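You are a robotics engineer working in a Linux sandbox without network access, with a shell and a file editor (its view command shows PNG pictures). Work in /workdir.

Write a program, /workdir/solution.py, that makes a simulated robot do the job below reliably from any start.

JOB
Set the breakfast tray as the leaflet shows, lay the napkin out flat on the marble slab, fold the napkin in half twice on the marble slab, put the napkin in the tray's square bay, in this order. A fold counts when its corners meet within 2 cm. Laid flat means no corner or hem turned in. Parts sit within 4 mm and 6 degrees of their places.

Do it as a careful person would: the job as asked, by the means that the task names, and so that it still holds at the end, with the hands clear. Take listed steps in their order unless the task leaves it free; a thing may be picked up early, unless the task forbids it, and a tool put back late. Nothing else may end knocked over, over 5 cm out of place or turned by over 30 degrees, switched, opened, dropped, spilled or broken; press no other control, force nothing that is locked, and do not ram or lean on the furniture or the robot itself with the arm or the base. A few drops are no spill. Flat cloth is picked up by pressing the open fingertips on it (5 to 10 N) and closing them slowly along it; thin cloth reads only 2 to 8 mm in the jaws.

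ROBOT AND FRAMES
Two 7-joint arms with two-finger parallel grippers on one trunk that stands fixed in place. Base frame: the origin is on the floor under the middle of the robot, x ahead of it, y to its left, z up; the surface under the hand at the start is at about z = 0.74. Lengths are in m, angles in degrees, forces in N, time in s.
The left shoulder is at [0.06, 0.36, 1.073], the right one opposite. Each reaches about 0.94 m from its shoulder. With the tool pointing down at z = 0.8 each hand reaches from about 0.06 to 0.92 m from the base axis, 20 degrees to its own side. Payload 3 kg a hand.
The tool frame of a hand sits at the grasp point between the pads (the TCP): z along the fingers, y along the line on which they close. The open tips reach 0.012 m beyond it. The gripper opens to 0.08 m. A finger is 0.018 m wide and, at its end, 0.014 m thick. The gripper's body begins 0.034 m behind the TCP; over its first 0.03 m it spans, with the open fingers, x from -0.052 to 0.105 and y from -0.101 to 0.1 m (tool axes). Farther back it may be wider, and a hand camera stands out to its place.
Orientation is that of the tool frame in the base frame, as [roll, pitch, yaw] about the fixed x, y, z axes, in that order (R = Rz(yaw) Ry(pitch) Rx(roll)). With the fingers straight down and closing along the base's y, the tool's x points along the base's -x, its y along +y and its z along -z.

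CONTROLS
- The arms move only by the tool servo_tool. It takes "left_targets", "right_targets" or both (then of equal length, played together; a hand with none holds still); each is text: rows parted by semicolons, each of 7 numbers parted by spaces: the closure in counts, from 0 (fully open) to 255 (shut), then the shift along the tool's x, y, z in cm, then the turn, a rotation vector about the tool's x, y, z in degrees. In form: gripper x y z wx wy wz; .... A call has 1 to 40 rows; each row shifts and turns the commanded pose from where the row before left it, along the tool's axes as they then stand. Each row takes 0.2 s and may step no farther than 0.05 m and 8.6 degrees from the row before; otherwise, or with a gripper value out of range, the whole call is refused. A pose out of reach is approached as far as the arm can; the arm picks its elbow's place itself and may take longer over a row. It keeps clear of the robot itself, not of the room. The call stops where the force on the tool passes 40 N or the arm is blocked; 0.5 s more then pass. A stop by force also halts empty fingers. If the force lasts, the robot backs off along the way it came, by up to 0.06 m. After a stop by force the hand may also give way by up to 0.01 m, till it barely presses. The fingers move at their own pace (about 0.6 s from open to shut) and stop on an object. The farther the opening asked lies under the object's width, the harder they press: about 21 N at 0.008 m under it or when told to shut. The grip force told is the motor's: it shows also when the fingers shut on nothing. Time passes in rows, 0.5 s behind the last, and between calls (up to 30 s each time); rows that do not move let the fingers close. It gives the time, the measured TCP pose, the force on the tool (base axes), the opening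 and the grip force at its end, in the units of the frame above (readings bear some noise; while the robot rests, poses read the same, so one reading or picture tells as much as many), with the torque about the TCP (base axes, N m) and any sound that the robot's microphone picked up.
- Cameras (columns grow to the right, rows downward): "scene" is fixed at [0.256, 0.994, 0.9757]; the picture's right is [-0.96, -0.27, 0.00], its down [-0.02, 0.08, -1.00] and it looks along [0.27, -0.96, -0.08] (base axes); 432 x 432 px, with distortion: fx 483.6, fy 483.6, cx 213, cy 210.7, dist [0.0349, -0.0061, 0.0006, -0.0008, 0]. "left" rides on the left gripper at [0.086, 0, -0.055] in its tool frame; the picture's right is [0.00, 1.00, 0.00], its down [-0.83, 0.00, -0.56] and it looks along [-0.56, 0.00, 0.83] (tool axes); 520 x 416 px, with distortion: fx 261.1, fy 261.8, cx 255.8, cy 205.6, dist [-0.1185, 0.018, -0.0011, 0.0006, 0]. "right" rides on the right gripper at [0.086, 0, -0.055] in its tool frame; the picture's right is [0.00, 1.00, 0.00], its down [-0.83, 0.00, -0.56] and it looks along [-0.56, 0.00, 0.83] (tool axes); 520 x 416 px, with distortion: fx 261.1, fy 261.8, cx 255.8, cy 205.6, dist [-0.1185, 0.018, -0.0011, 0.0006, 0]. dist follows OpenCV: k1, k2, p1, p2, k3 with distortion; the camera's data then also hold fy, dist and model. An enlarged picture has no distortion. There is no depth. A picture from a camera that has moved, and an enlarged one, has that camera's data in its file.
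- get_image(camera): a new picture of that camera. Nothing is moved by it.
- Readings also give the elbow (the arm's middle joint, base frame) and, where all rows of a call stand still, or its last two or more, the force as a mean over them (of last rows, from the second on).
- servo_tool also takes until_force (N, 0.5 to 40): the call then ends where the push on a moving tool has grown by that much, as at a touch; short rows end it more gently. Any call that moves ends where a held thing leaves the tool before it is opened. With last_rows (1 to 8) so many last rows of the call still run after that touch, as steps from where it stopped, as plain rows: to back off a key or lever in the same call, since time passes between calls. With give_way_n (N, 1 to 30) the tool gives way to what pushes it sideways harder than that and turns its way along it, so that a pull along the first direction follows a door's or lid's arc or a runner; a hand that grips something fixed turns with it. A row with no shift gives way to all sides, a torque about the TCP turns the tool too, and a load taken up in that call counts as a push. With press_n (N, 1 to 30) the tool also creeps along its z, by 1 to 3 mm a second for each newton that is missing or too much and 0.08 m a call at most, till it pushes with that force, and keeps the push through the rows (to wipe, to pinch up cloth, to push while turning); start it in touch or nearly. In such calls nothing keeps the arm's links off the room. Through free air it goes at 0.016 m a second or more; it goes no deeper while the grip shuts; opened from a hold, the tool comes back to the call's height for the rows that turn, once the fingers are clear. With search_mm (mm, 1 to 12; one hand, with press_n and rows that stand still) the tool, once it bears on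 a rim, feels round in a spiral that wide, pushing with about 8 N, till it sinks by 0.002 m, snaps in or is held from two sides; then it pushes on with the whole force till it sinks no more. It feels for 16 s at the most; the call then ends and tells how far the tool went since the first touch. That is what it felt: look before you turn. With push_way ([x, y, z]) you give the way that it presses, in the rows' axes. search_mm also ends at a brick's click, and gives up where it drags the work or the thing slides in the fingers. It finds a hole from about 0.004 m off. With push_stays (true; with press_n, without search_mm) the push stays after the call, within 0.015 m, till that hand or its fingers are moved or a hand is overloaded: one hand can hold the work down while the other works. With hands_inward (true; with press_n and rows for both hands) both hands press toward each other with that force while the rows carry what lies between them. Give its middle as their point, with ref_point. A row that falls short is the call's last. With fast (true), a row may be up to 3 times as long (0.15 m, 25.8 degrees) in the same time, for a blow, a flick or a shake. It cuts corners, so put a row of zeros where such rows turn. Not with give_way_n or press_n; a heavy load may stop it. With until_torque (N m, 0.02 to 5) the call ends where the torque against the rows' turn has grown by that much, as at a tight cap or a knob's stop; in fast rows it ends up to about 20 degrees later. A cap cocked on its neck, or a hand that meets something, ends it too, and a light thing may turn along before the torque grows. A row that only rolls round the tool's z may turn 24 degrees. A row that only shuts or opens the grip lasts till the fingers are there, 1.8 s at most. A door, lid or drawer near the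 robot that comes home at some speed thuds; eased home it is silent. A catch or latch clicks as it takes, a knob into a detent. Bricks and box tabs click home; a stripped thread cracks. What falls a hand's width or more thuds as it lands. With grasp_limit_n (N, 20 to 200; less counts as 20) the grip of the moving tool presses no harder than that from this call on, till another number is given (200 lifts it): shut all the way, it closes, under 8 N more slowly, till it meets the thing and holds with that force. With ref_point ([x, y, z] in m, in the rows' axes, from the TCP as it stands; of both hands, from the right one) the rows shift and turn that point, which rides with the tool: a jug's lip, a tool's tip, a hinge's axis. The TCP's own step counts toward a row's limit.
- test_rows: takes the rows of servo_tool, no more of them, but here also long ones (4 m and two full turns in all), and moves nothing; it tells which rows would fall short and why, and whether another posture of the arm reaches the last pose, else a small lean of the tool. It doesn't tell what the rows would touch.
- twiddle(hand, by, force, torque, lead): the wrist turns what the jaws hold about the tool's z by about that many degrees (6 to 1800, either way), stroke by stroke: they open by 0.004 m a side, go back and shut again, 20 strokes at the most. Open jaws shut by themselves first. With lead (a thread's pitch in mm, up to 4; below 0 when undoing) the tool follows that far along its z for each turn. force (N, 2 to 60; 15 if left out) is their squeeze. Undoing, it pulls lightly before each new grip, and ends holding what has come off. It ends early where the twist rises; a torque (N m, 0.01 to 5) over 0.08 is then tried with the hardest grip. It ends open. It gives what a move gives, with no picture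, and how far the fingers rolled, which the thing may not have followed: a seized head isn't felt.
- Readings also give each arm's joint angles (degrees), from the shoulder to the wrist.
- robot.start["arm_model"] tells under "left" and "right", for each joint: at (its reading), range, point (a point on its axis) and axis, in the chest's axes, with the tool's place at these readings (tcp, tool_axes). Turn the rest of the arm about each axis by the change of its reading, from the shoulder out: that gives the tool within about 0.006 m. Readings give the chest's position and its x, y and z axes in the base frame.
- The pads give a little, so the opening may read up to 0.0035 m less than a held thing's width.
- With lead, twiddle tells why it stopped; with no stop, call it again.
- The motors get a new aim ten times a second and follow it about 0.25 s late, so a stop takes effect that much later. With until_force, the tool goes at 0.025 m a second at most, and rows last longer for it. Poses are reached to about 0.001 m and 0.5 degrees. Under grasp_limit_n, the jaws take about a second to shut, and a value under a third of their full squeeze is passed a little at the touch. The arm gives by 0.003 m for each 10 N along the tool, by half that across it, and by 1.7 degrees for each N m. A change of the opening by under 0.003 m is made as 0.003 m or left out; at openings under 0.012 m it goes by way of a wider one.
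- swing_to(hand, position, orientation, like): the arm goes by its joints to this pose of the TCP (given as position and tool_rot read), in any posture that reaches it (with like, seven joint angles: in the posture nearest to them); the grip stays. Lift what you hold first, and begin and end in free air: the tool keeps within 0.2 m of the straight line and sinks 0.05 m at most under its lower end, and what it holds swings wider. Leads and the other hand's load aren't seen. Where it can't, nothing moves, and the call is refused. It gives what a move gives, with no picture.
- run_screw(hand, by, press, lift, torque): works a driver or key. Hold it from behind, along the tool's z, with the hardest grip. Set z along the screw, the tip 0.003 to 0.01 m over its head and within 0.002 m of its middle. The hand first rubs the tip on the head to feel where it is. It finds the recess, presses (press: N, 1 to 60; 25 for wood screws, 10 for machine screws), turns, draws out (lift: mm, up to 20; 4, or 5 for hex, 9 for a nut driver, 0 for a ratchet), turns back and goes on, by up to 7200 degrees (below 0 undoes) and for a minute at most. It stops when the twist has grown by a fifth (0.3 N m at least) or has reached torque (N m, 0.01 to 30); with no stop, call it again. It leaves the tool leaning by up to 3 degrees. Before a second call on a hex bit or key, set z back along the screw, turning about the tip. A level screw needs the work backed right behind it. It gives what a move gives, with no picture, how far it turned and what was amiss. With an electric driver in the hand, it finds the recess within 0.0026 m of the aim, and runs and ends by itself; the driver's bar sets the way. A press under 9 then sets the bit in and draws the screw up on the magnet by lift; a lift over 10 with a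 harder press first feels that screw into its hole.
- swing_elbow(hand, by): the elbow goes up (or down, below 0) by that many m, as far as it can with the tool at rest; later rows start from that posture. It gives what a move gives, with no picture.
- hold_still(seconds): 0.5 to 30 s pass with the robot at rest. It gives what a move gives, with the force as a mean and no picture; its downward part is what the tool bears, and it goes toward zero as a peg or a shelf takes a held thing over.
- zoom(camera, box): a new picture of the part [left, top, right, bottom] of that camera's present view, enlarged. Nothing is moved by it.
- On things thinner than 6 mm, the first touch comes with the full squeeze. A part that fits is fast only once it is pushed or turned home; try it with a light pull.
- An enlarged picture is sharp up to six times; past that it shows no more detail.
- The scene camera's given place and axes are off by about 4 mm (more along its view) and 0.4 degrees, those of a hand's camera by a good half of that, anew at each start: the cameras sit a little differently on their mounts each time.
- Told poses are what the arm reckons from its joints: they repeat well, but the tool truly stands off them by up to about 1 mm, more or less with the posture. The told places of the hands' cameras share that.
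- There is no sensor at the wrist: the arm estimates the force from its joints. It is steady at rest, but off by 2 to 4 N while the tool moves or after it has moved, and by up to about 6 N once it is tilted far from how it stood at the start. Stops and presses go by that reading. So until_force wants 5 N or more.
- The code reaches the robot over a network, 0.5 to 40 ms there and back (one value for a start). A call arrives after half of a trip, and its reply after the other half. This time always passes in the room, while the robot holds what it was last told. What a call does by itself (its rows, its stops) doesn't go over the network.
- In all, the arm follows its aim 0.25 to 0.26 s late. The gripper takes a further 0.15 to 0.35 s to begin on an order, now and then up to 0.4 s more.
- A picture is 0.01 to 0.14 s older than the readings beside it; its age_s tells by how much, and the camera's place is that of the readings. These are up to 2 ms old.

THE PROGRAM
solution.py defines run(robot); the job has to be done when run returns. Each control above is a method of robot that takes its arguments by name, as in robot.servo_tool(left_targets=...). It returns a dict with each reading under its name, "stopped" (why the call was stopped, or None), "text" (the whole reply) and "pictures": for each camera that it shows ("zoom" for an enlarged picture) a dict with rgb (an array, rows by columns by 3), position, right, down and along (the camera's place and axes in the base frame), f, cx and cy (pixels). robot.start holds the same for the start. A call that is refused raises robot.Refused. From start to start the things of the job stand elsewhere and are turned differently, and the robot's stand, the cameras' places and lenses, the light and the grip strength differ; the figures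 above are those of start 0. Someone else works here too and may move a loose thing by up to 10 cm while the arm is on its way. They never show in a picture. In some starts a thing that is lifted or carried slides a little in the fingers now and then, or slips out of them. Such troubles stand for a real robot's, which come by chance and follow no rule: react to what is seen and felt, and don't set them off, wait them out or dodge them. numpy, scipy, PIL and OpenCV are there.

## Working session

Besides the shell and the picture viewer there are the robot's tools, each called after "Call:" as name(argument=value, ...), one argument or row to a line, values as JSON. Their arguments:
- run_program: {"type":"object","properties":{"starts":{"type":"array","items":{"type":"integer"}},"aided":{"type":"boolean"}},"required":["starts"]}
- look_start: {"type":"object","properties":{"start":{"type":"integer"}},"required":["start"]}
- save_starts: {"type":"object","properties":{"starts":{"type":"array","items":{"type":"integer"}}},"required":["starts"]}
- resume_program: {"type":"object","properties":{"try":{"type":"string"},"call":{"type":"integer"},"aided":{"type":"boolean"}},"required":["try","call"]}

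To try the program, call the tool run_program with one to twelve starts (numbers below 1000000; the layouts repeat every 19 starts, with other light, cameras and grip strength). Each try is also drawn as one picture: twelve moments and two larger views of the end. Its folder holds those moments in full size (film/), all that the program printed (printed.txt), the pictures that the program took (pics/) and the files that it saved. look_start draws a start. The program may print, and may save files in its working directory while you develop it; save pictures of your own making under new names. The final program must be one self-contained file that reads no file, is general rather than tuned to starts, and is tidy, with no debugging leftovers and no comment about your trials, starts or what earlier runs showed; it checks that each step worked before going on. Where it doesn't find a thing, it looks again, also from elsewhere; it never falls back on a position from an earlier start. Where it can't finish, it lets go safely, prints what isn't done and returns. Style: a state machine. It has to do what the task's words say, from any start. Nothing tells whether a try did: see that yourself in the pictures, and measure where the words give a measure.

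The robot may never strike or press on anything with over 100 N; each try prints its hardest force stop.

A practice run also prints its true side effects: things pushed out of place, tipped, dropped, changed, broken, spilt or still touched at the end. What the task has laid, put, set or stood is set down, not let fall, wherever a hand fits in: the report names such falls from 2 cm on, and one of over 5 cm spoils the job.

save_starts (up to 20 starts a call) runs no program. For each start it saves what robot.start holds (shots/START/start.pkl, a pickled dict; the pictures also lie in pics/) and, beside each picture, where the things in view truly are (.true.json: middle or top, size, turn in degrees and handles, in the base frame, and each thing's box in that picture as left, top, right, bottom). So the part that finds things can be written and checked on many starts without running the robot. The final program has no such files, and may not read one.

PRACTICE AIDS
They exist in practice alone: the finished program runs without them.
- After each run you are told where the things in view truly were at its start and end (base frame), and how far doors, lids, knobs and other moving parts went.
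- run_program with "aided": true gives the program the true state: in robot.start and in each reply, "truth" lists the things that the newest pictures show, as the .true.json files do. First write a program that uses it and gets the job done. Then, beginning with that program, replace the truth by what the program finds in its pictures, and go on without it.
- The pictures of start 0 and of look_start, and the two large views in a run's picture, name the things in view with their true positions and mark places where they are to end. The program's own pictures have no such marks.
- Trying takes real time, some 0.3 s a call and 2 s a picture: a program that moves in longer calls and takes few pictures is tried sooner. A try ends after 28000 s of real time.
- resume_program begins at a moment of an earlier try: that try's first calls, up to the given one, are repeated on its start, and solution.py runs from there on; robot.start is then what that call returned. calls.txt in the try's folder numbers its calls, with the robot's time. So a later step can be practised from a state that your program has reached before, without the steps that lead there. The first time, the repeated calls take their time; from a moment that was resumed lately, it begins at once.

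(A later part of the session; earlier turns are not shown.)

View /workdir/view/a.png

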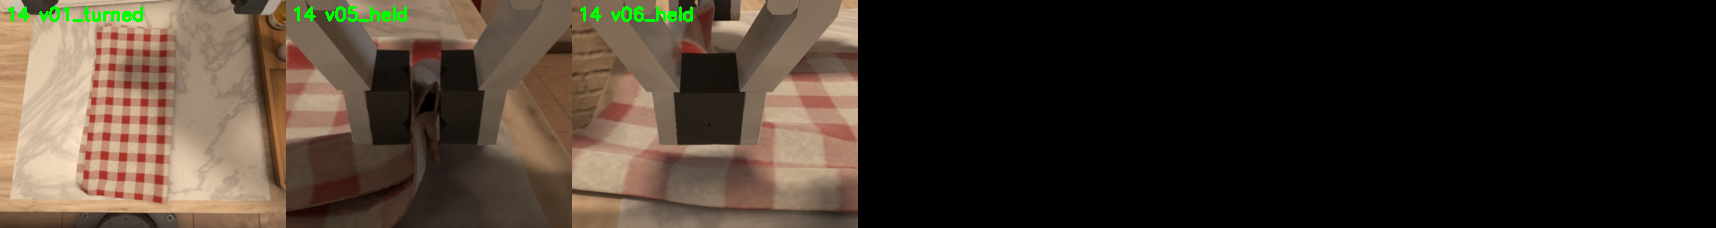

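```bash
cd /workdir && wc -l src/*.py dev/*.py && cat src/10_base.py
```

```text
   359 src/10_base.py
    69 src/20_calib.py
    95 src/25_outlines.py
   135 src/30_parts.py
   189 src/40_room.py
   334 src/50_tray.py
    72 src/60_cloth.py
   166 src/70_napkin.py
    69 src/90_job.py
   120 dev/base0.py
    11 dev/build.py
    15 dev/clib.py
    37 dev/devlog.py
     6 dev/ed.py
    14 dev/h.py
    50 dev/h_cloth.py
    22 dev/lib.py
    23 dev/mkh.py
    15 dev/mont.py
     6 dev/rep.py
    22 dev/see.py
    10 dev/summ.py
    11 dev/t_cal.py
    13 dev/t_close.py
    13 dev/t_conf.py
    11 dev/t_corner.py
    13 dev/t_down.py
    12 dev/t_flat0.py
    20 dev/t_flat1.py
    14 dev/t_heap.py
    11 dev/t_hover.py
    19 dev/t_inhand.py
    32 dev/t_layouts.py
    25 dev/t_leaf0.py
    15 dev/t_leaf1.py
    22 dev/t_out.py
    20 dev/t_parts0.py
    40 dev/t_parts1.py
    33 dev/t_parts2.py
    47 dev/t_prof.py
    17 dev/t_stance.py
    17 dev/t_tray0.py
    23 dev/t_tray1.py
    21 dev/t_tray2.py
    42 dev/x_fold.py
    34 dev/x_fold1.py
    29 dev/x_fold2.py
     8 dev/x_hand.py
    24 dev/x_iron.py
    34 dev/x_pinch.py
     8 dev/x_spread.py
    18 dev/x_util.py
  2485 total
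"""Sets the breakfast tray, lays the napkin flat, folds it twice and puts it in the tray's bay."""
import collections
import copy
import itertools

import cv2
import numpy as np
from scipy import ndimage, optimize
from scipy.spatial.transform import Rotation

TABLE = 0.74
UP = np.array([0.0, 0.0, 1.0])
HANDS = ("left", "right")
SIDE = {"left": 1, "right": -1}
OTHER = {"left": "right", "right": "left"}
SHOULDER = {"left": np.array([0.06, 0.36]), "right": np.array([0.06, -0.36])}
WRIST_RANGE = {"left": (-195, 105), "right": (-105, 195)}
OPEN = 0.08
TIP = 0.012
CAMERA_AT = np.array([0.0855, 0.0, -0.054])
CAMERA_PITCH = 34.0


class Trouble(Exception):
    """A step did not work out."""


# ---------------------------------------------------------------- geometry

def unit(degrees):
    a = np.radians(degrees)
    return np.stack([np.cos(a), np.sin(a)], -1)


def bearing(v):
    v = np.asarray(v)
    return np.degrees(np.arctan2(v[..., 1], v[..., 0]))


def wrap(degrees, period=360.0):
    return (degrees + period / 2) % period - period / 2


def norm(v):
    return np.linalg.norm(v, axis=-1)


def lift(xy, z):
    xy = np.asarray(xy, float)[..., :2]
    return np.concatenate([xy, np.broadcast_to(z, xy.shape[:-1])[..., None]], -1)


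def to_world(frame, points):
    """Points given in a planar frame (x, y, heading) as points of the base frame."""
    points = np.array(points, float)
    points[..., :2] = frame[:2] + points[..., :1] * unit(frame[2]) + points[..., 1:2] * unit(frame[2] + 90)
    return points


def to_frame(frame, points):
    points = np.array(points, float)
    d = points[..., :2] - frame[:2]
    points[..., :2] = np.stack([d @ unit(frame[2]), d @ unit(frame[2] + 90)], -1)
    return points


def turned(v, about, degrees):
    return Rotation.from_rotvec(np.multiply(about, degrees), degrees=True).apply(v)


def pose(xy, z, yaw, pitch=0.0, lean=(0.0, 0.0)):
    """A tool pose as (x, y, z, yaw, tilt about x, tilt about y).

    Yaw is the way the camera faces. Pitch tilts the wrist that way, about the closing line; lean tilts it
    toward a direction of the base frame, by the vector's length in degrees.
    """
    toward = pitch * unit(yaw) + lean
    return np.array([xy[0], xy[1], z, yaw, -toward[1], toward[0]], float)


def shifted(p, dx=0.0, dy=0.0, dz=0.0):
    return p + [dx, dy, dz, 0, 0, 0]


def at_height(p, z):
    return shifted(p, dz=z - p[2])


def axes(p):
    tilt = Rotation.from_rotvec([p[4], p[5], 0], degrees=True)
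    return (tilt * Rotation.from_euler("z", p[3], degrees=True)).as_matrix() @ np.diag([-1.0, 1.0, -1.0])


def pose_from(position, rot, near_yaw):
    matrix = Rotation.from_euler("xyz", rot, degrees=True).as_matrix()
    up = -matrix[:, 2]
    axis = np.cross([0, 0, 1], up)
    tilt = axis / max(norm(axis), 1e-9) * np.arccos(np.clip(up[2], -1, 1))
    yaw = bearing(-(Rotation.from_rotvec(-tilt).as_matrix() @ matrix)[:, 0])
    return np.array([*position, near_yaw + wrap(yaw - near_yaw), *np.degrees(tilt[:2])])


def viewpoint(target, distance, yaw, slant=0.0):
    """The pose whose camera looks at a table point from that far, slanted from straight down."""
    p = pose((0, 0), 0, yaw, CAMERA_PITCH - slant)
    back = np.array([*(-np.sin(np.radians(slant)) * unit(yaw)), np.cos(np.radians(slant))])
    p[:3] = lift(target, TABLE) + distance * back - axes(p) @ CAMERA_AT
    return p


def wrist_allows(hand, p):
    low, high = WRIST_RANGE[hand]
    return low <= p[3] - bearing(p[:2] - SHOULDER[hand]) <= high


# ---------------------------------------------------------------- pictures

def box_points(x, y, z):
    return np.array([[a, b, c] for a in x for b in y for c in z])


class View:
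    """A picture of a hand camera with its place, corrected by that camera's calibration.

    Its tones are the logs of red over green and of green over blue, both zero on marble, and of the brightness.
    """

    def __init__(self, picture, tool, opening, correction, white):
        self.rgb, self.white = picture["rgb"], white
        self.size = np.array(self.rgb.shape[1::-1])
        self.focal = np.array([picture["f"], picture.get("fy", picture["f"])])
        self.middle = np.array([picture["cx"], picture["cy"]])
        self.dist = np.array(picture.get("dist", np.zeros(5)), float)
        self.told_position = np.array(picture["position"], float)
        self.told_axes = np.array([picture["right"], picture["down"], picture["along"]], float).T
        self.tool, self.opening, self.floor = tool, opening, 0.0
        self.correct(correction)
        self.free = self._unhidden()
        log = np.log(cv2.GaussianBlur(self.rgb.astype(np.float32), (0, 0), 0.9) + 8)
        red, green, blue = np.moveaxis(log, -1, 0)
        self.tones = np.float32(np.stack([red - green - white[0], green - blue - white[1], log.mean(-1)], -1))

    def correct(self, correction):
        """Applies a shift and a turn of the camera on its mount, and a shift in the base frame."""
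        self.correction = correction
        self.position = self.told_position + self.told_axes @ correction[:3] + correction[6:]
        self.axes = self.told_axes @ Rotation.from_rotvec(correction[3:6]).as_matrix()

    def project(self, points):
        d = np.float32((np.asarray(points) - self.position) @ self.axes)
        depth = np.maximum(d[..., 2], 1e-3)
        x, y = np.clip(d[..., 0] / depth, -2, 2), np.clip(d[..., 1] / depth, -2, 2)
        k1, k2, p1, p2, _ = self.dist.tolist()
        r2 = x * x + y * y
        k = 1 + k1 * r2 + k2 * r2 * r2
        bent = [x * k + 2 * p1 * x * y + p2 * (r2 + 2 * x * x), y * k + p1 * (r2 + 2 * y * y) + 2 * p2 * x * y]
        return np.stack(bent, -1) * self.focal + self.middle

    def ground(self, pixels, z=TABLE):
        """Where the rays of these pixels meet the level z."""
        flat = ((np.asarray(pixels, float) - self.middle) / self.focal).reshape(-1, 1, 2)
        rays = lift(cv2.undistortPoints(flat, np.eye(3), self.dist)[:, 0], 1.0) @ self.axes.T
        return (self.position + rays * ((z - self.position[2]) / rays[:, 2:]))[:, :2]

    def _unhidden(self):
        """The pixels that the hand's own fingers and body leave free."""
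        free = np.ones(self.rgb.shape[:2], np.uint8)
        gap = self.opening / 2
        blocks = [box_points((-0.03, 0.022), (y, y + 0.04), (-0.04, -0.032)) for y in np.arange(-0.1, 0.09, 0.04)]
        for s in (-1, 1):
            pad = box_points((-0.011, 0.011), (s * (gap - 0.002), s * (gap + 0.016)), (-0.009, 0.014))
            root = box_points((-0.012, 0.012), (s * (gap + 0.004), s * (gap + 0.028)), (-0.04, -0.026))
            blocks += [pad, np.vstack([pad[::2], root])]
        for block in blocks:
            self._hide(free, self.tool[:3] + block @ axes(self.tool).T)
        free[[0, -1]] = free[:, [0, -1]] = 0
        return free

    def _hide(self, free, points):
        cv2.fillConvexPoly(free, cv2.convexHull(np.round(self.project(points)).astype(np.int32)), 0)

    def behind(self, bodies, floor=0.0):
        """The same view without what lies under the floor, or what these bodies, each given by its points, cover."""
        view = copy.copy(self)
        view.free, view.floor = self.free.copy(), floor
        for points in bodies:
            self._hide(view.free, points)
        return view

    def sample(self, image, pixels, border=cv2.BORDER_REPLICATE):
        flat = np.asarray(pixels, np.float32).reshape(-1, 2)
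        padded = np.pad(flat, ((0, -len(flat) % 512), (0, 0))).reshape(-1, 512, 2)
        values = cv2.remap(image, padded, None, cv2.INTER_LINEAR, borderMode=border)
        return values.reshape(-1, *image.shape[2:])[:len(flat)].reshape(*pixels.shape[:-1], *image.shape[2:])

    def sees(self, pixels):
        return self.sample(self.free, pixels, cv2.BORDER_CONSTANT) > 0

    def tones_at(self, points):
        """The tones at these points, and which of the points are in sight."""
        pixels = self.project(points)
        return self.sample(self.tones, pixels), self.sees(pixels) & (points[..., 2] > self.floor)

    def contrast(self, points, normals, reach, sharp=False):
        """How plainly an edge shows across each point, from 0 to 1, and which of the points are in sight.

        With sharp, what goes on changing outside the edge, as in soft shade or in print, does not count.
        """
        weights = np.float32([2.5, 2.0, 1.0])
        (inner, seen), (outer, seen_too) = (self.tones_at(points + s * reach * normals) for s in (-1, 1))
        step = norm((inner - outer) * weights)
        noise = norm((self.tones_at(points + 3 * reach * normals)[0] - outer) * weights) if sharp else 0.0
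        return (step - noise) / (step + noise + 0.15), seen & seen_too


def make_grid(low, high, step):
    x, y = (np.arange(a, b + step / 2, step) for a, b in zip(low, high))
    return np.stack(np.meshgrid(x, y, indexing="ij"), -1)


# ---------------------------------------------------------------- the arms

def counts(opening):
    return int(round(np.clip(255 * (1 - opening / OPEN), 0, 255)))


class Arms:
    """Moves the hands to poses of the base frame and takes their pictures."""

    def __init__(self, robot):
        self.robot = robot
        self.reading = robot.start
        self.aim = {hand: np.zeros(6) for hand in HANDS}
        self.aim = {hand: self.measured(hand) for hand in HANDS}
        self.closure = {hand: counts(self.opening(hand)) for hand in HANDS}
        self.correction = {hand: np.zeros(9) for hand in HANDS}
        self.white = {hand: np.array([0.11, 0.12]) for hand in HANDS}
        self.lens = {}

    def measured(self, hand):
        return pose_from(self.reading[hand + "_position"], self.reading[hand + "_tool_rot"], self.aim[hand][3])

    def opening(self, hand):
        return self.reading[hand + "_grip_width"]

    def force(self, hand):
        return np.array(self.reading.get(hand + "_mean force", self.reading[hand + "_force"]))

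    def _track(self, paths, step, turn):
        """The poses, row by row, that take each hand through its waypoints in step with the other."""
        tracks = {hand: [self.aim[hand]] for hand in paths}
        for goals in zip(*paths.values()):
            spans = [goal - track[-1] for goal, track in zip(goals, tracks.values())]
            n = max(max(norm(s[:3]) / step, np.hypot(s[3], norm(s[4:])) * 1.15 / turn) for s in spans)
            n = max(1, int(np.ceil(n - 1e-6)))
            for span, track in zip(spans, tracks.values()):
                start = track[-1]
                track += [start + span * (i + 1) / n for i in range(n)]
        return tracks

    def _rows(self, hand, track):
        rows = []
        for a, b in zip(track, track[1:]):
            shift = axes(a).T @ (b[:3] - a[:3]) * 100
            turn = Rotation.from_matrix(axes(a).T @ axes(b)).as_rotvec(degrees=True)
            rows.append(f"{self.closure[hand]} " + " ".join(f"{v:.4f}" for v in (*shift, *turn)))
        return rows

    def _servo(self, rows, **options):
        self.reading = self.robot.servo_tool(**{h + "_targets": ";".join(r) for h, r in rows.items()}, **options)
        if "40 N" in (self.reading["stopped"] or ""): print("HARD", self.reading["clock"], options, self.reading["stopped"][:150])  #dev
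        return self.reading["stopped"]

    def move_both(self, paths, step=0.045, turn=8.4, settle=0, **options):
        """Runs the waypoints of one hand or both. Tells why the move ended early, or None."""
        tracks = self._track(paths, step, turn)
        tracks = {hand: track + [track[-1]] * settle for hand, track in tracks.items()}
        for first in range(0, len(next(iter(tracks.values()))) - 1, 40):
            part = {hand: track[first:first + 41] for hand, track in tracks.items()}
            stopped = self._servo({hand: self._rows(hand, track) for hand, track in part.items()}, **options)
            for hand, track in part.items():
                self.aim[hand] = track[-1]
                miss = self.measured(hand) - track[-1]
                if stopped or norm(miss[:3]) > 0.003 or norm(miss[3:]) > 1.5:
                    self.aim[hand] = self.measured(hand)
                if not stopped and (norm(miss[:3]) > 0.012 or norm(miss[3:]) > 5):
                    stopped = "fell short"
                    print("SHORT", hand, miss, track[-1], [l for l in self.reading["text"].split("\n") if "reach" in l or hand + "_joint" in l])  #dev
            if stopped:
                return stopped
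        return None

    def move(self, hand, *waypoints, **options):
        return self.move_both({hand: waypoints}, **options)

    def contorted(self, hand):
        joints = self.reading[hand + "_joint angles"]
        print("  joints", hand, joints)  #dev
        return max(abs(joints[2]), abs(joints[4])) > 75

    def swing(self, hand, goal):
        """Goes to the goal by the joints, into the posture that the arm began with."""
        rot = Rotation.from_matrix(axes(goal)).as_euler("xyz", degrees=True)
        try:
            self.reading = self.robot.swing_to(hand=hand, position=goal[:3].tolist(), orientation=rot.tolist(),
                                               like=list(self.robot.start[hand + "_joint angles"]))
        except self.robot.Refused as refusal:
            raise Trouble(f"the {hand} arm finds no way back") from refusal
        self.aim[hand] = goal.copy()
        self.aim[hand] = self.measured(hand)
        print("  SWING", hand, self.aim[hand], self.reading[hand + "_joint angles"])  #dev

    def home_in(self, hand, goal, tolerance=0.0006):
        """Takes out what a free hand's measured pose still lacks of the goal."""
        for _ in range(3):
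            miss = goal - self.measured(hand)
            if norm(miss[:3]) < tolerance and norm(miss[3:]) < 0.6:
                break
            if self.move(hand, self.aim[hand] + miss, settle=1):
                return
        self.aim[hand] = goal.copy()

    def reaches(self, paths):
        """Whether the arms can follow these waypoints from where they are."""
        if not all(wrist_allows(hand, p) for hand, path in paths.items() for p in path):
            return False
        tracks = self._track(paths, 0.15, 30)
        rows = {hand + "_targets": ";".join(self._rows(hand, track)) for hand, track in tracks.items()}
        try:
            return "fall short" not in self.robot.test_rows(**rows)["text"]
        except self.robot.Refused:
            return False

    def set_opening(self, hand, opening):
        """The opening that the next move goes to."""
        self.closure[hand] = counts(opening)

    def grip(self, hand, *openings, **options):
        self.set_opening(hand, openings[-1])
        return self._servo({hand: [f"{counts(w)} 0 0 0 0 0 0" for w in openings]}, **options)

    def look(self, hand):
        picture = self.robot.get_image(camera=hand)["pictures"][hand]
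        return View(picture, self.measured(hand), self.opening(hand), self.correction[hand], self.white[hand])

    def zoom(self, hand, points):
        """An enlarged picture that takes in these points, as far as the camera sees them."""
        whole = self.lens.get(hand) or self.look(hand)
        self.lens[hand] = whole
        tool = self.measured(hand)
        in_tool = (np.reshape(points, (-1, 3)) - tool[:3]) @ axes(tool)
        pixels = whole.project(whole.tool[:3] + in_tool @ axes(whole.tool).T)
        low, high = np.clip(pixels.min(0), 0, whole.size), np.clip(pixels.max(0), 0, whole.size)
        span = whole.size * np.clip(np.max((high - low) / whole.size), 0.17, 1.0)
        corner = np.clip((low + high - span) / 2, 0, whole.size - span)
        box = [int(v) for v in (*corner, *(corner + span))]
        picture = self.robot.zoom(camera=hand, box=box)["pictures"]["zoom"]
        return View(picture, tool, self.opening(hand), self.correction[hand], self.white[hand])
```

```bash
cd /workdir && cat src/60_cloth.py src/70_napkin.py src/90_job.py
```

```text
# ---------------------------------------------------------------- finding the napkin

NAPKIN = 0.32
CHECK, BAND, FIRST_BAND = 0.0333, 0.0148, 0.002
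CLOTH = TABLE + 0.002
KINDS = ((0, 0), (1, 0), (1, 1), (0, 1))

Corner = collections.namedtuple("Corner", "frame kind score")


def gingham(points, kind, blur=0.003):
    """How deeply the napkin is dyed at points given from one of its corners; the kind tells which corner it is."""
    along = np.where(kind, NAPKIN - points, points)
    band = np.clip((BAND / 2 - np.abs(wrap(along - FIRST_BAND, CHECK))) / blur + 0.5, 0, 1)
    inside = np.clip((NAPKIN / 2 - np.abs(along - NAPKIN / 2)) / blur + 0.5, 0, 1)
    return np.float32(band.mean(-1) * inside.prod(-1))


def dye_at(view, points, z=CLOTH):
    """What a view shows at these points: 0 for cream or no cloth, 0.5 for pink, 1 for red; and which are in sight."""
    tones, seen = view.tones_at(lift(points, z))
    return np.float32(np.interp(redness(tones), (0.05, 0.13, 0.35, 0.65), (0, 0.5, 0.5, 1))), seen


def corner_weight(points):
    """How much each point about a corner counts: the cloth by its tip, and more so the bare ground beside it."""
    beyond, within = norm(np.minimum(points, 0)), norm(np.maximum(points, 0))
    ground = (beyond > 0.003) & (beyond < 0.019) & (within < 0.05)
    return np.float32(np.where(ground, 4.0, (beyond <= 0.003) & (within < 0.062)))


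def fit_patch(view, points, dyes, weights, frame, shift, turn, z=CLOTH):
    """The frame near the given one at which the view shows these dyes best, and how well, up to 1."""
    step = min(0.003, shift / 2)
    frames = frames_around(frame, (shift, shift, turn), (step, step, 1200 * step))
    while True:
        ahead, left = (unit(frames[:, None, 2] + angle) for angle in (0, 90))
        shown, seen = dye_at(view, frames[:, None, :2] + points[:, :1] * ahead + points[:, 1:] * left, z)
        scores = 1 - np.where(seen, (shown - dyes) ** 2, 0.04) @ weights / weights.sum() / 0.07
        frame = frames[scores.argmax()]
        if step < 0.0006:
            return frame, scores.max()
        step /= 2.5
        steps = np.array([step, step, 1200 * step])
        frames = frames_around(frame, 2 * steps, steps)


def fit_corner(view, corner, shift=0.004, turn=8):
    points = make_grid((-0.018, -0.018), (0.068, 0.068), 0.003).reshape(-1, 2)
    points = points[corner_weight(points) > 0]
    frame, score = fit_patch(view, points, gingham(points, corner.kind), corner_weight(points), corner.frame, shift, turn)
    return Corner(frame, corner.kind, score)


def find_corners(view, low, high):
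    """The corners of the napkin that lie open on bare ground within these bounds, the plainest first."""
    grid, around = make_grid(low - 0.072, high + 0.072, 0.002), make_grid((-0.072, -0.072), (0.072, 0.072), 0.002)
    shown, seen = dye_at(view, grid)
    plan = np.float32(np.where(seen, shown, 0.2))
    choices = [(heading, kind) for heading in np.arange(0, 360, 7.5) for kind in KINDS]
    misfits = []
    for heading, kind in choices:
        points = to_frame(np.array([0, 0, heading]), around)
        weights = corner_weight(points)
        misfits.append(cv2.matchTemplate(plan, gingham(points, kind, 0.005), cv2.TM_SQDIFF,
                                         mask=np.sqrt(weights / weights.sum())))
    least, choice = np.min(misfits, 0), np.argmin(misfits, 0)
    corners = []
    for i, j in np.argwhere((least == ndimage.minimum_filter(least, 21)) & (least < 0.04)):
        heading, kind = choices[choice[i, j]]
        corners.append(fit_corner(view, Corner(np.append(grid[i + 36, j + 36], heading), kind, 0)))
    return sorted(corners, key=lambda corner: -corner.score)
# ---------------------------------------------------------------- handling the napkin

TOUCH = TABLE + TIP
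HOVER = TABLE + 0.09
JAWS = 0.04
DIAGONAL, FIRST_HEM, SECOND_HEM = (0.01, 0.01, 45), (0.012, 0.007, 0), (0.007, 0.012, 90)


def pinch_pose(frame, way, yaw, pitch=0.0):
    """The pose, near that yaw, that closes on a place of the cloth; the way gives it, and the inward line, in the frame."""
    inward = frame[2] + way[2]
    return pose(to_world(frame, way[:2]), TOUCH, yaw + wrap(inward + 90 - yaw, 180), pitch)


def adjacent(a, b):
    return sum(a.kind) % 2 != sum(b.kind) % 2


def hem_toward(corner, place):
    """The bearing of that hem of the corner which points more toward the place, and the turn from the diagonal to the other."""
    x, y = to_frame(corner.frame, place[:2])
    return (corner.frame[2], 45) if x > y else (corner.frame[2] + 90, -45)


class NapkinHandler:
    """Spreads, folds and stows the napkin."""

    def __init__(self, cell):
        self.cell, self.arms, self.room = cell, cell.arms, cell.room

    # looking

    def overview(self, hand):
        """An enlarged picture of the slab from above."""
        self.arms.set_opening(hand, OPEN)
        for distance, slant in ((0.45, 14), (0.45, 22), (0.42, 30)):
            if self.cell.travel(hand, viewpoint(self.room.on_slab(0.01), distance, 0, slant)):
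                return self.arms.zoom(hand, lift(to_world(self.room.slab, rectangle((-0.03, 0), (0.42, 0.47))), TABLE))
        raise Trouble("no view of the slab")

    def corners(self, view):
        corners = find_corners(view, self.room.on_slab(-0.24, -0.24), self.room.on_slab(0.18, 0.3))
        note(view, corners[:5])  #dev
        return corners

    # the fingers

    def hover(self, hand, frame, ways, yaw):
        """Takes the hand over the cloth in the first way that has room. Gives that way and the hand's pitch."""
        self.arms.set_opening(hand, JAWS)
        for way, turn, pitch in itertools.product(ways, (0, -180, 180), (0, -15, 15)):
            p = pinch_pose(frame, way, yaw + turn, pitch)
            if (arm_strain(hand, p) < 1 and self.room.clearance(shifted(p, dz=0.007), hand_points(JAWS)) > 0.005
                    and self.cell.travel(hand, at_height(p, HOVER))):
                return way, pitch
        raise Trouble(f"the {hand} hand cannot get at the napkin")

    def pinch(self, hand, p):
        """Presses the open fingertips on the cloth, closes them along it and lifts it a little."""
        arms = self.arms
        if arms.move(hand, at_height(p, TOUCH + 0.03), settle=2):
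            raise Trouble("something is in the way of the fingers")
        arms.move(hand, at_height(p, TOUCH - 0.008), step=0.004, until_force=5)
        arms.grip(hand, JAWS, JAWS, 0.014, 0, 0, 0, press_n=7)
        arms.aim[hand] = arms.measured(hand)
        print("  PINCH", hand, p, arms.aim[hand][2], arms.opening(hand))  #dev
        arms.move(hand, at_height(p, TOUCH + 0.025), step=0.01, settle=1)
        print("    width", arms.opening(hand))  #dev
        return arms.opening(hand) > 0.0001

    def take_corner(self, hand, corner, ways, yaw):
        way, pitch = self.hover(hand, corner.frame, ways, yaw)
        for _ in range(3):
            view = self.arms.look(hand)
            corner = fit_corner(view, corner, 0.018, 12)
            note(view, [corner])  #dev
            if corner.score < 0.55:
                break
            if self.pinch(hand, pinch_pose(corner.frame, way, self.arms.aim[hand][3], pitch)):
                return corner
            self.arms.set_opening(hand, JAWS)
            self.arms.move(hand, at_height(self.arms.aim[hand], HOVER), settle=2)
        raise Trouble("the corner was not caught")

    def carry(self, paths, **options):
        stopped = self.arms.move_both(paths, **options)
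        print("  carry", *[(self.arms.measured(h)[:4], self.arms.opening(h)) for h in paths], stopped or "")  #dev
        if stopped or any(self.arms.opening(hand) < 0.0001 for hand in paths):
            raise Trouble(f"the napkin was not carried ({stopped or 'it slipped'})")

    def let_go(self, wipes):
        """Opens the fingers and strokes the cloth that they held flat, each hand by its own shift."""
        arms = self.arms
        for hand in wipes:
            arms.set_opening(hand, 0.022)
        arms.move_both({hand: [arms.aim[hand]] for hand in wipes}, settle=3)
        ends = {hand: shifted(arms.aim[hand], *wipe) for hand, wipe in wipes.items()}
        arms.move_both({hand: [end] for hand, end in ends.items()}, step=0.008)
        arms.move_both({hand: [at_height(end, HOVER)] for hand, end in ends.items()}, step=0.02)

    # laying it flat

    def take_for_hanging(self, hand, corner, other_place):
        """Takes a corner so that the jaws come to stand square to the hem when that hangs between the hands."""
        hem, turn = hem_toward(corner, other_place)
        hanging = -90 * SIDE[hand]
        ideal = hanging - turn - wrap(hanging - hem)
        self.take_corner(hand, corner, (DIAGONAL, FIRST_HEM, SECOND_HEM), ideal)
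        print("  twist", hand, self.arms.aim[hand][3] - ideal)  #dev

    def draw_out(self, hand):
        """Lifts the napkin by the held corner and lays it out toward the hand's own side."""
        room, s, yaw = self.room, SIDE[hand], self.arms.aim[hand][3]
        places = ((-0.14, 0.45), (-0.04, 0.28), (0.16, 0.08), (0.2, 0.06))
        path = [pose(room.on_slab(-0.06, s * y), TABLE + z, -45 * s) for y, z in places]
        self.carry({hand: [pose(self.arms.aim[hand][:2], TABLE + 0.2, yaw), *path]}, step=0.03, settle=2)

    def spread(self, corners):
        arms, room = self.arms, self.room
        if not corners or corners[0].score < 0.6:
            raise Trouble("no corner of the napkin shows")
        first = corners[0]
        second = next((c for c in corners if c.score > 0.8 and adjacent(c, first) and norm((c.frame - first.frame)[:2]) > 0.17), None)
        if second:
            left, right = sorted((first, second), key=lambda c: -c.frame[1])
            self.take_for_hanging("right", right, left.frame)
            self.take_for_hanging("left", left, right.frame)
        else:
            hand = "left" if first.frame[1] > room.slab[1] - 0.03 else "right"
            self.cell.park(OTHER[hand])
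            self.take_corner(hand, first, (DIAGONAL, FIRST_HEM, SECOND_HEM), -90 * SIDE[hand])
            self.draw_out(hand)
            second = next((c for c in self.corners(self.overview(OTHER[hand])) if c.score > 0.7 and adjacent(c, first)), None)
            if not second:
                raise Trouble("no second corner shows")
            self.take_for_hanging(OTHER[hand], second, arms.aim[hand])
        self.lay_down(self.stretch())

    def abreast(self, x, z, half, yaw=-90, pitch=0, y=0.0):
        """The poses of both hands, side by side over the slab; the yaw is the left one's."""
        return {hand: pose(self.room.on_slab(x, y + SIDE[hand] * half), TABLE + z, SIDE[hand] * yaw, pitch) for hand in HANDS}

    @staticmethod
    def paths(*stages):
        return {hand: [stage[hand] for stage in stages] for hand in stages[0]}

    def stretch(self):
        """Lifts the two held corners and draws the hem between them taut. Gives half its length."""
        arms = self.arms
        raised = {hand: at_height(arms.aim[hand], TABLE + 0.14) for hand in HANDS}
        self.carry(self.paths(raised, self.abreast(-0.1, 0.38, 0.11)), step=0.03, settle=2)
        arms.move_both(self.paths(self.abreast(-0.1, 0.38, 0.17)), step=0.006, until_force=5)
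        span = norm(arms.measured("left")[:3] - arms.measured("right")[:3])
        snap(arms.robot, "taut %.3f" % span)  #dev
        return span / 2 - 0.004

    def lay_down(self, half):
        """Draws the hanging napkin over the table's edge and along the slab."""
        room = self.room
        foot = min(to_frame(room.slab, to_world(room.leaflet, [[0, -0.2], [0, 0.2]]))[:, 0])
        end, y = min(0.125, foot - 0.022), 0.02
        self.carry(self.paths(self.abreast(-0.24, 0.35, half, y=y), self.abreast(-0.24, 0.25, half, y=y),
                              self.abreast(-0.05, 0.07, half, -45, y=y), self.abreast(end - 0.04, 0.035, half, 0, -15, y)), step=0.025)
        self.carry(self.paths(self.abreast(end, 0.016, half, 0, -15, y)), step=0.01, settle=1)
        snap(self.arms.robot, "laid")  #dev
        self.let_go({hand: (0, 0.035 * SIDE[hand]) for hand in HANDS})
# ---------------------------------------------------------------- the job

class Job:
    def __init__(self, robot):
        self.cell = Cell(robot)
        self.arms, self.room = self.cell.arms, self.cell.room
        self.setter = TraySetter(self.cell)

    def find_slab(self):
        arms, room = self.arms, self.room
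        arms.move_both({hand: [at_height(arms.aim[hand], 1.08), Cell.parking(hand)] for hand in HANDS})
        arms.move("right", viewpoint((0.56, -0.1), 0.5, 0, 16), settle=2)
        views = [arms.look("right")]
        room.slab, score = fit_outline(views, slab_edges(), np.array([0.57, 0.0, 0.0]), 0.2, 6)
        room.tray, tray_score = fit_outline(views, tray_edges(0.015), np.append(room.on_slab(0, -0.35), 0), 0.12, 30)
        arms.move("right", viewpoint(room.on_slab(0.02, 0), 0.45, 10, 30), settle=2)
        views.append(arms.look("right"))
        room.leaflet, leaflet_score = fit_outline(views, leaflet_edges(), np.append(room.on_slab(0.16, 0), 0), 0.14, 15)
        print("slab", room.slab, score, room.tray, tray_score, room.leaflet, leaflet_score)  #dev
        room.chart()
        grid = to_world(room.slab * [1, 1, 0], make_grid((-0.2, -0.22), (0.12, 0.22), 0.001))
        for hand in ("right", "left"):
            s = -SIDE[hand]
            vs = self.cell.views(hand, (-0.05, 0, 0.4, 20 * s, 8), (-0.05, 0, 0.3, 100 * s, 25), (-0.08, 0, 0.36, 170 * s, 10),
                                 (-0.02, 0, 0.27, 60 * s, 15))
            arms.correction[hand] = calibrate(vs, grid)
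            arms.white[hand] = marble_tint(vs, grid[::4, ::4])
            print("calib", hand, len(vs), arms.correction[hand], arms.white[hand])  #dev
            if hand == "right":
                for v in views:
                    v.correct(arms.correction[hand])
                room.slab = fit_outline(views, slab_edges(), room.slab, 0.012, 1)[0]
                room.tray = fit_outline(views, tray_edges(0.008), room.tray, 0.012, 2)[0]
                room.leaflet = fit_outline(views, leaflet_edges(), room.leaflet, 0.012, 2)[0]
                g = to_world(room.slab, make_grid((-0.24, -0.26), (0.2, 0.26), 0.002))
                tones, seen = vs[0].tones_at(lift(g, TABLE))
                red = (redness(tones) > 0.15) & seen & ~room.under_leaflet(g)
                red = cv2.morphologyEx(red.astype(np.uint8), cv2.MORPH_CLOSE, cv2.getStructuringElement(cv2.MORPH_ELLIPSE, (17, 17)))
                labels, n = ndimage.label(red)
                room.napkin = g[ndimage.binary_fill_holes(labels == 1 + np.argmax(np.bincount(labels.ravel())[1:]))]
                room.chart()


def run(robot):
    job = Job(robot)
    job.find_slab()
    setter = job.setter
    setter.survey()
    for attempt in range(14):
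        name = next((n for n in ORDER if n not in setter.seated), None)
        print(name, job.arms.reading["clock"])  #dev
        try:
            if name is None:
                setter.check_tray()
                if len(setter.seated) == len(ORDER):
                    break
                setter.survey()
                continue
            setter.set_part(name)
        except Trouble as trouble:
            print("TROUBLE", trouble)
            if setter.held and setter.holds(*setter.held[:2]):
                setter.put_aside()
            setter.held = None
            setter.check_tray()
            setter.survey()
    job.room.chart()
    job.cell.park("right")
    print("END", job.arms.reading["clock"], setter.seated)
```

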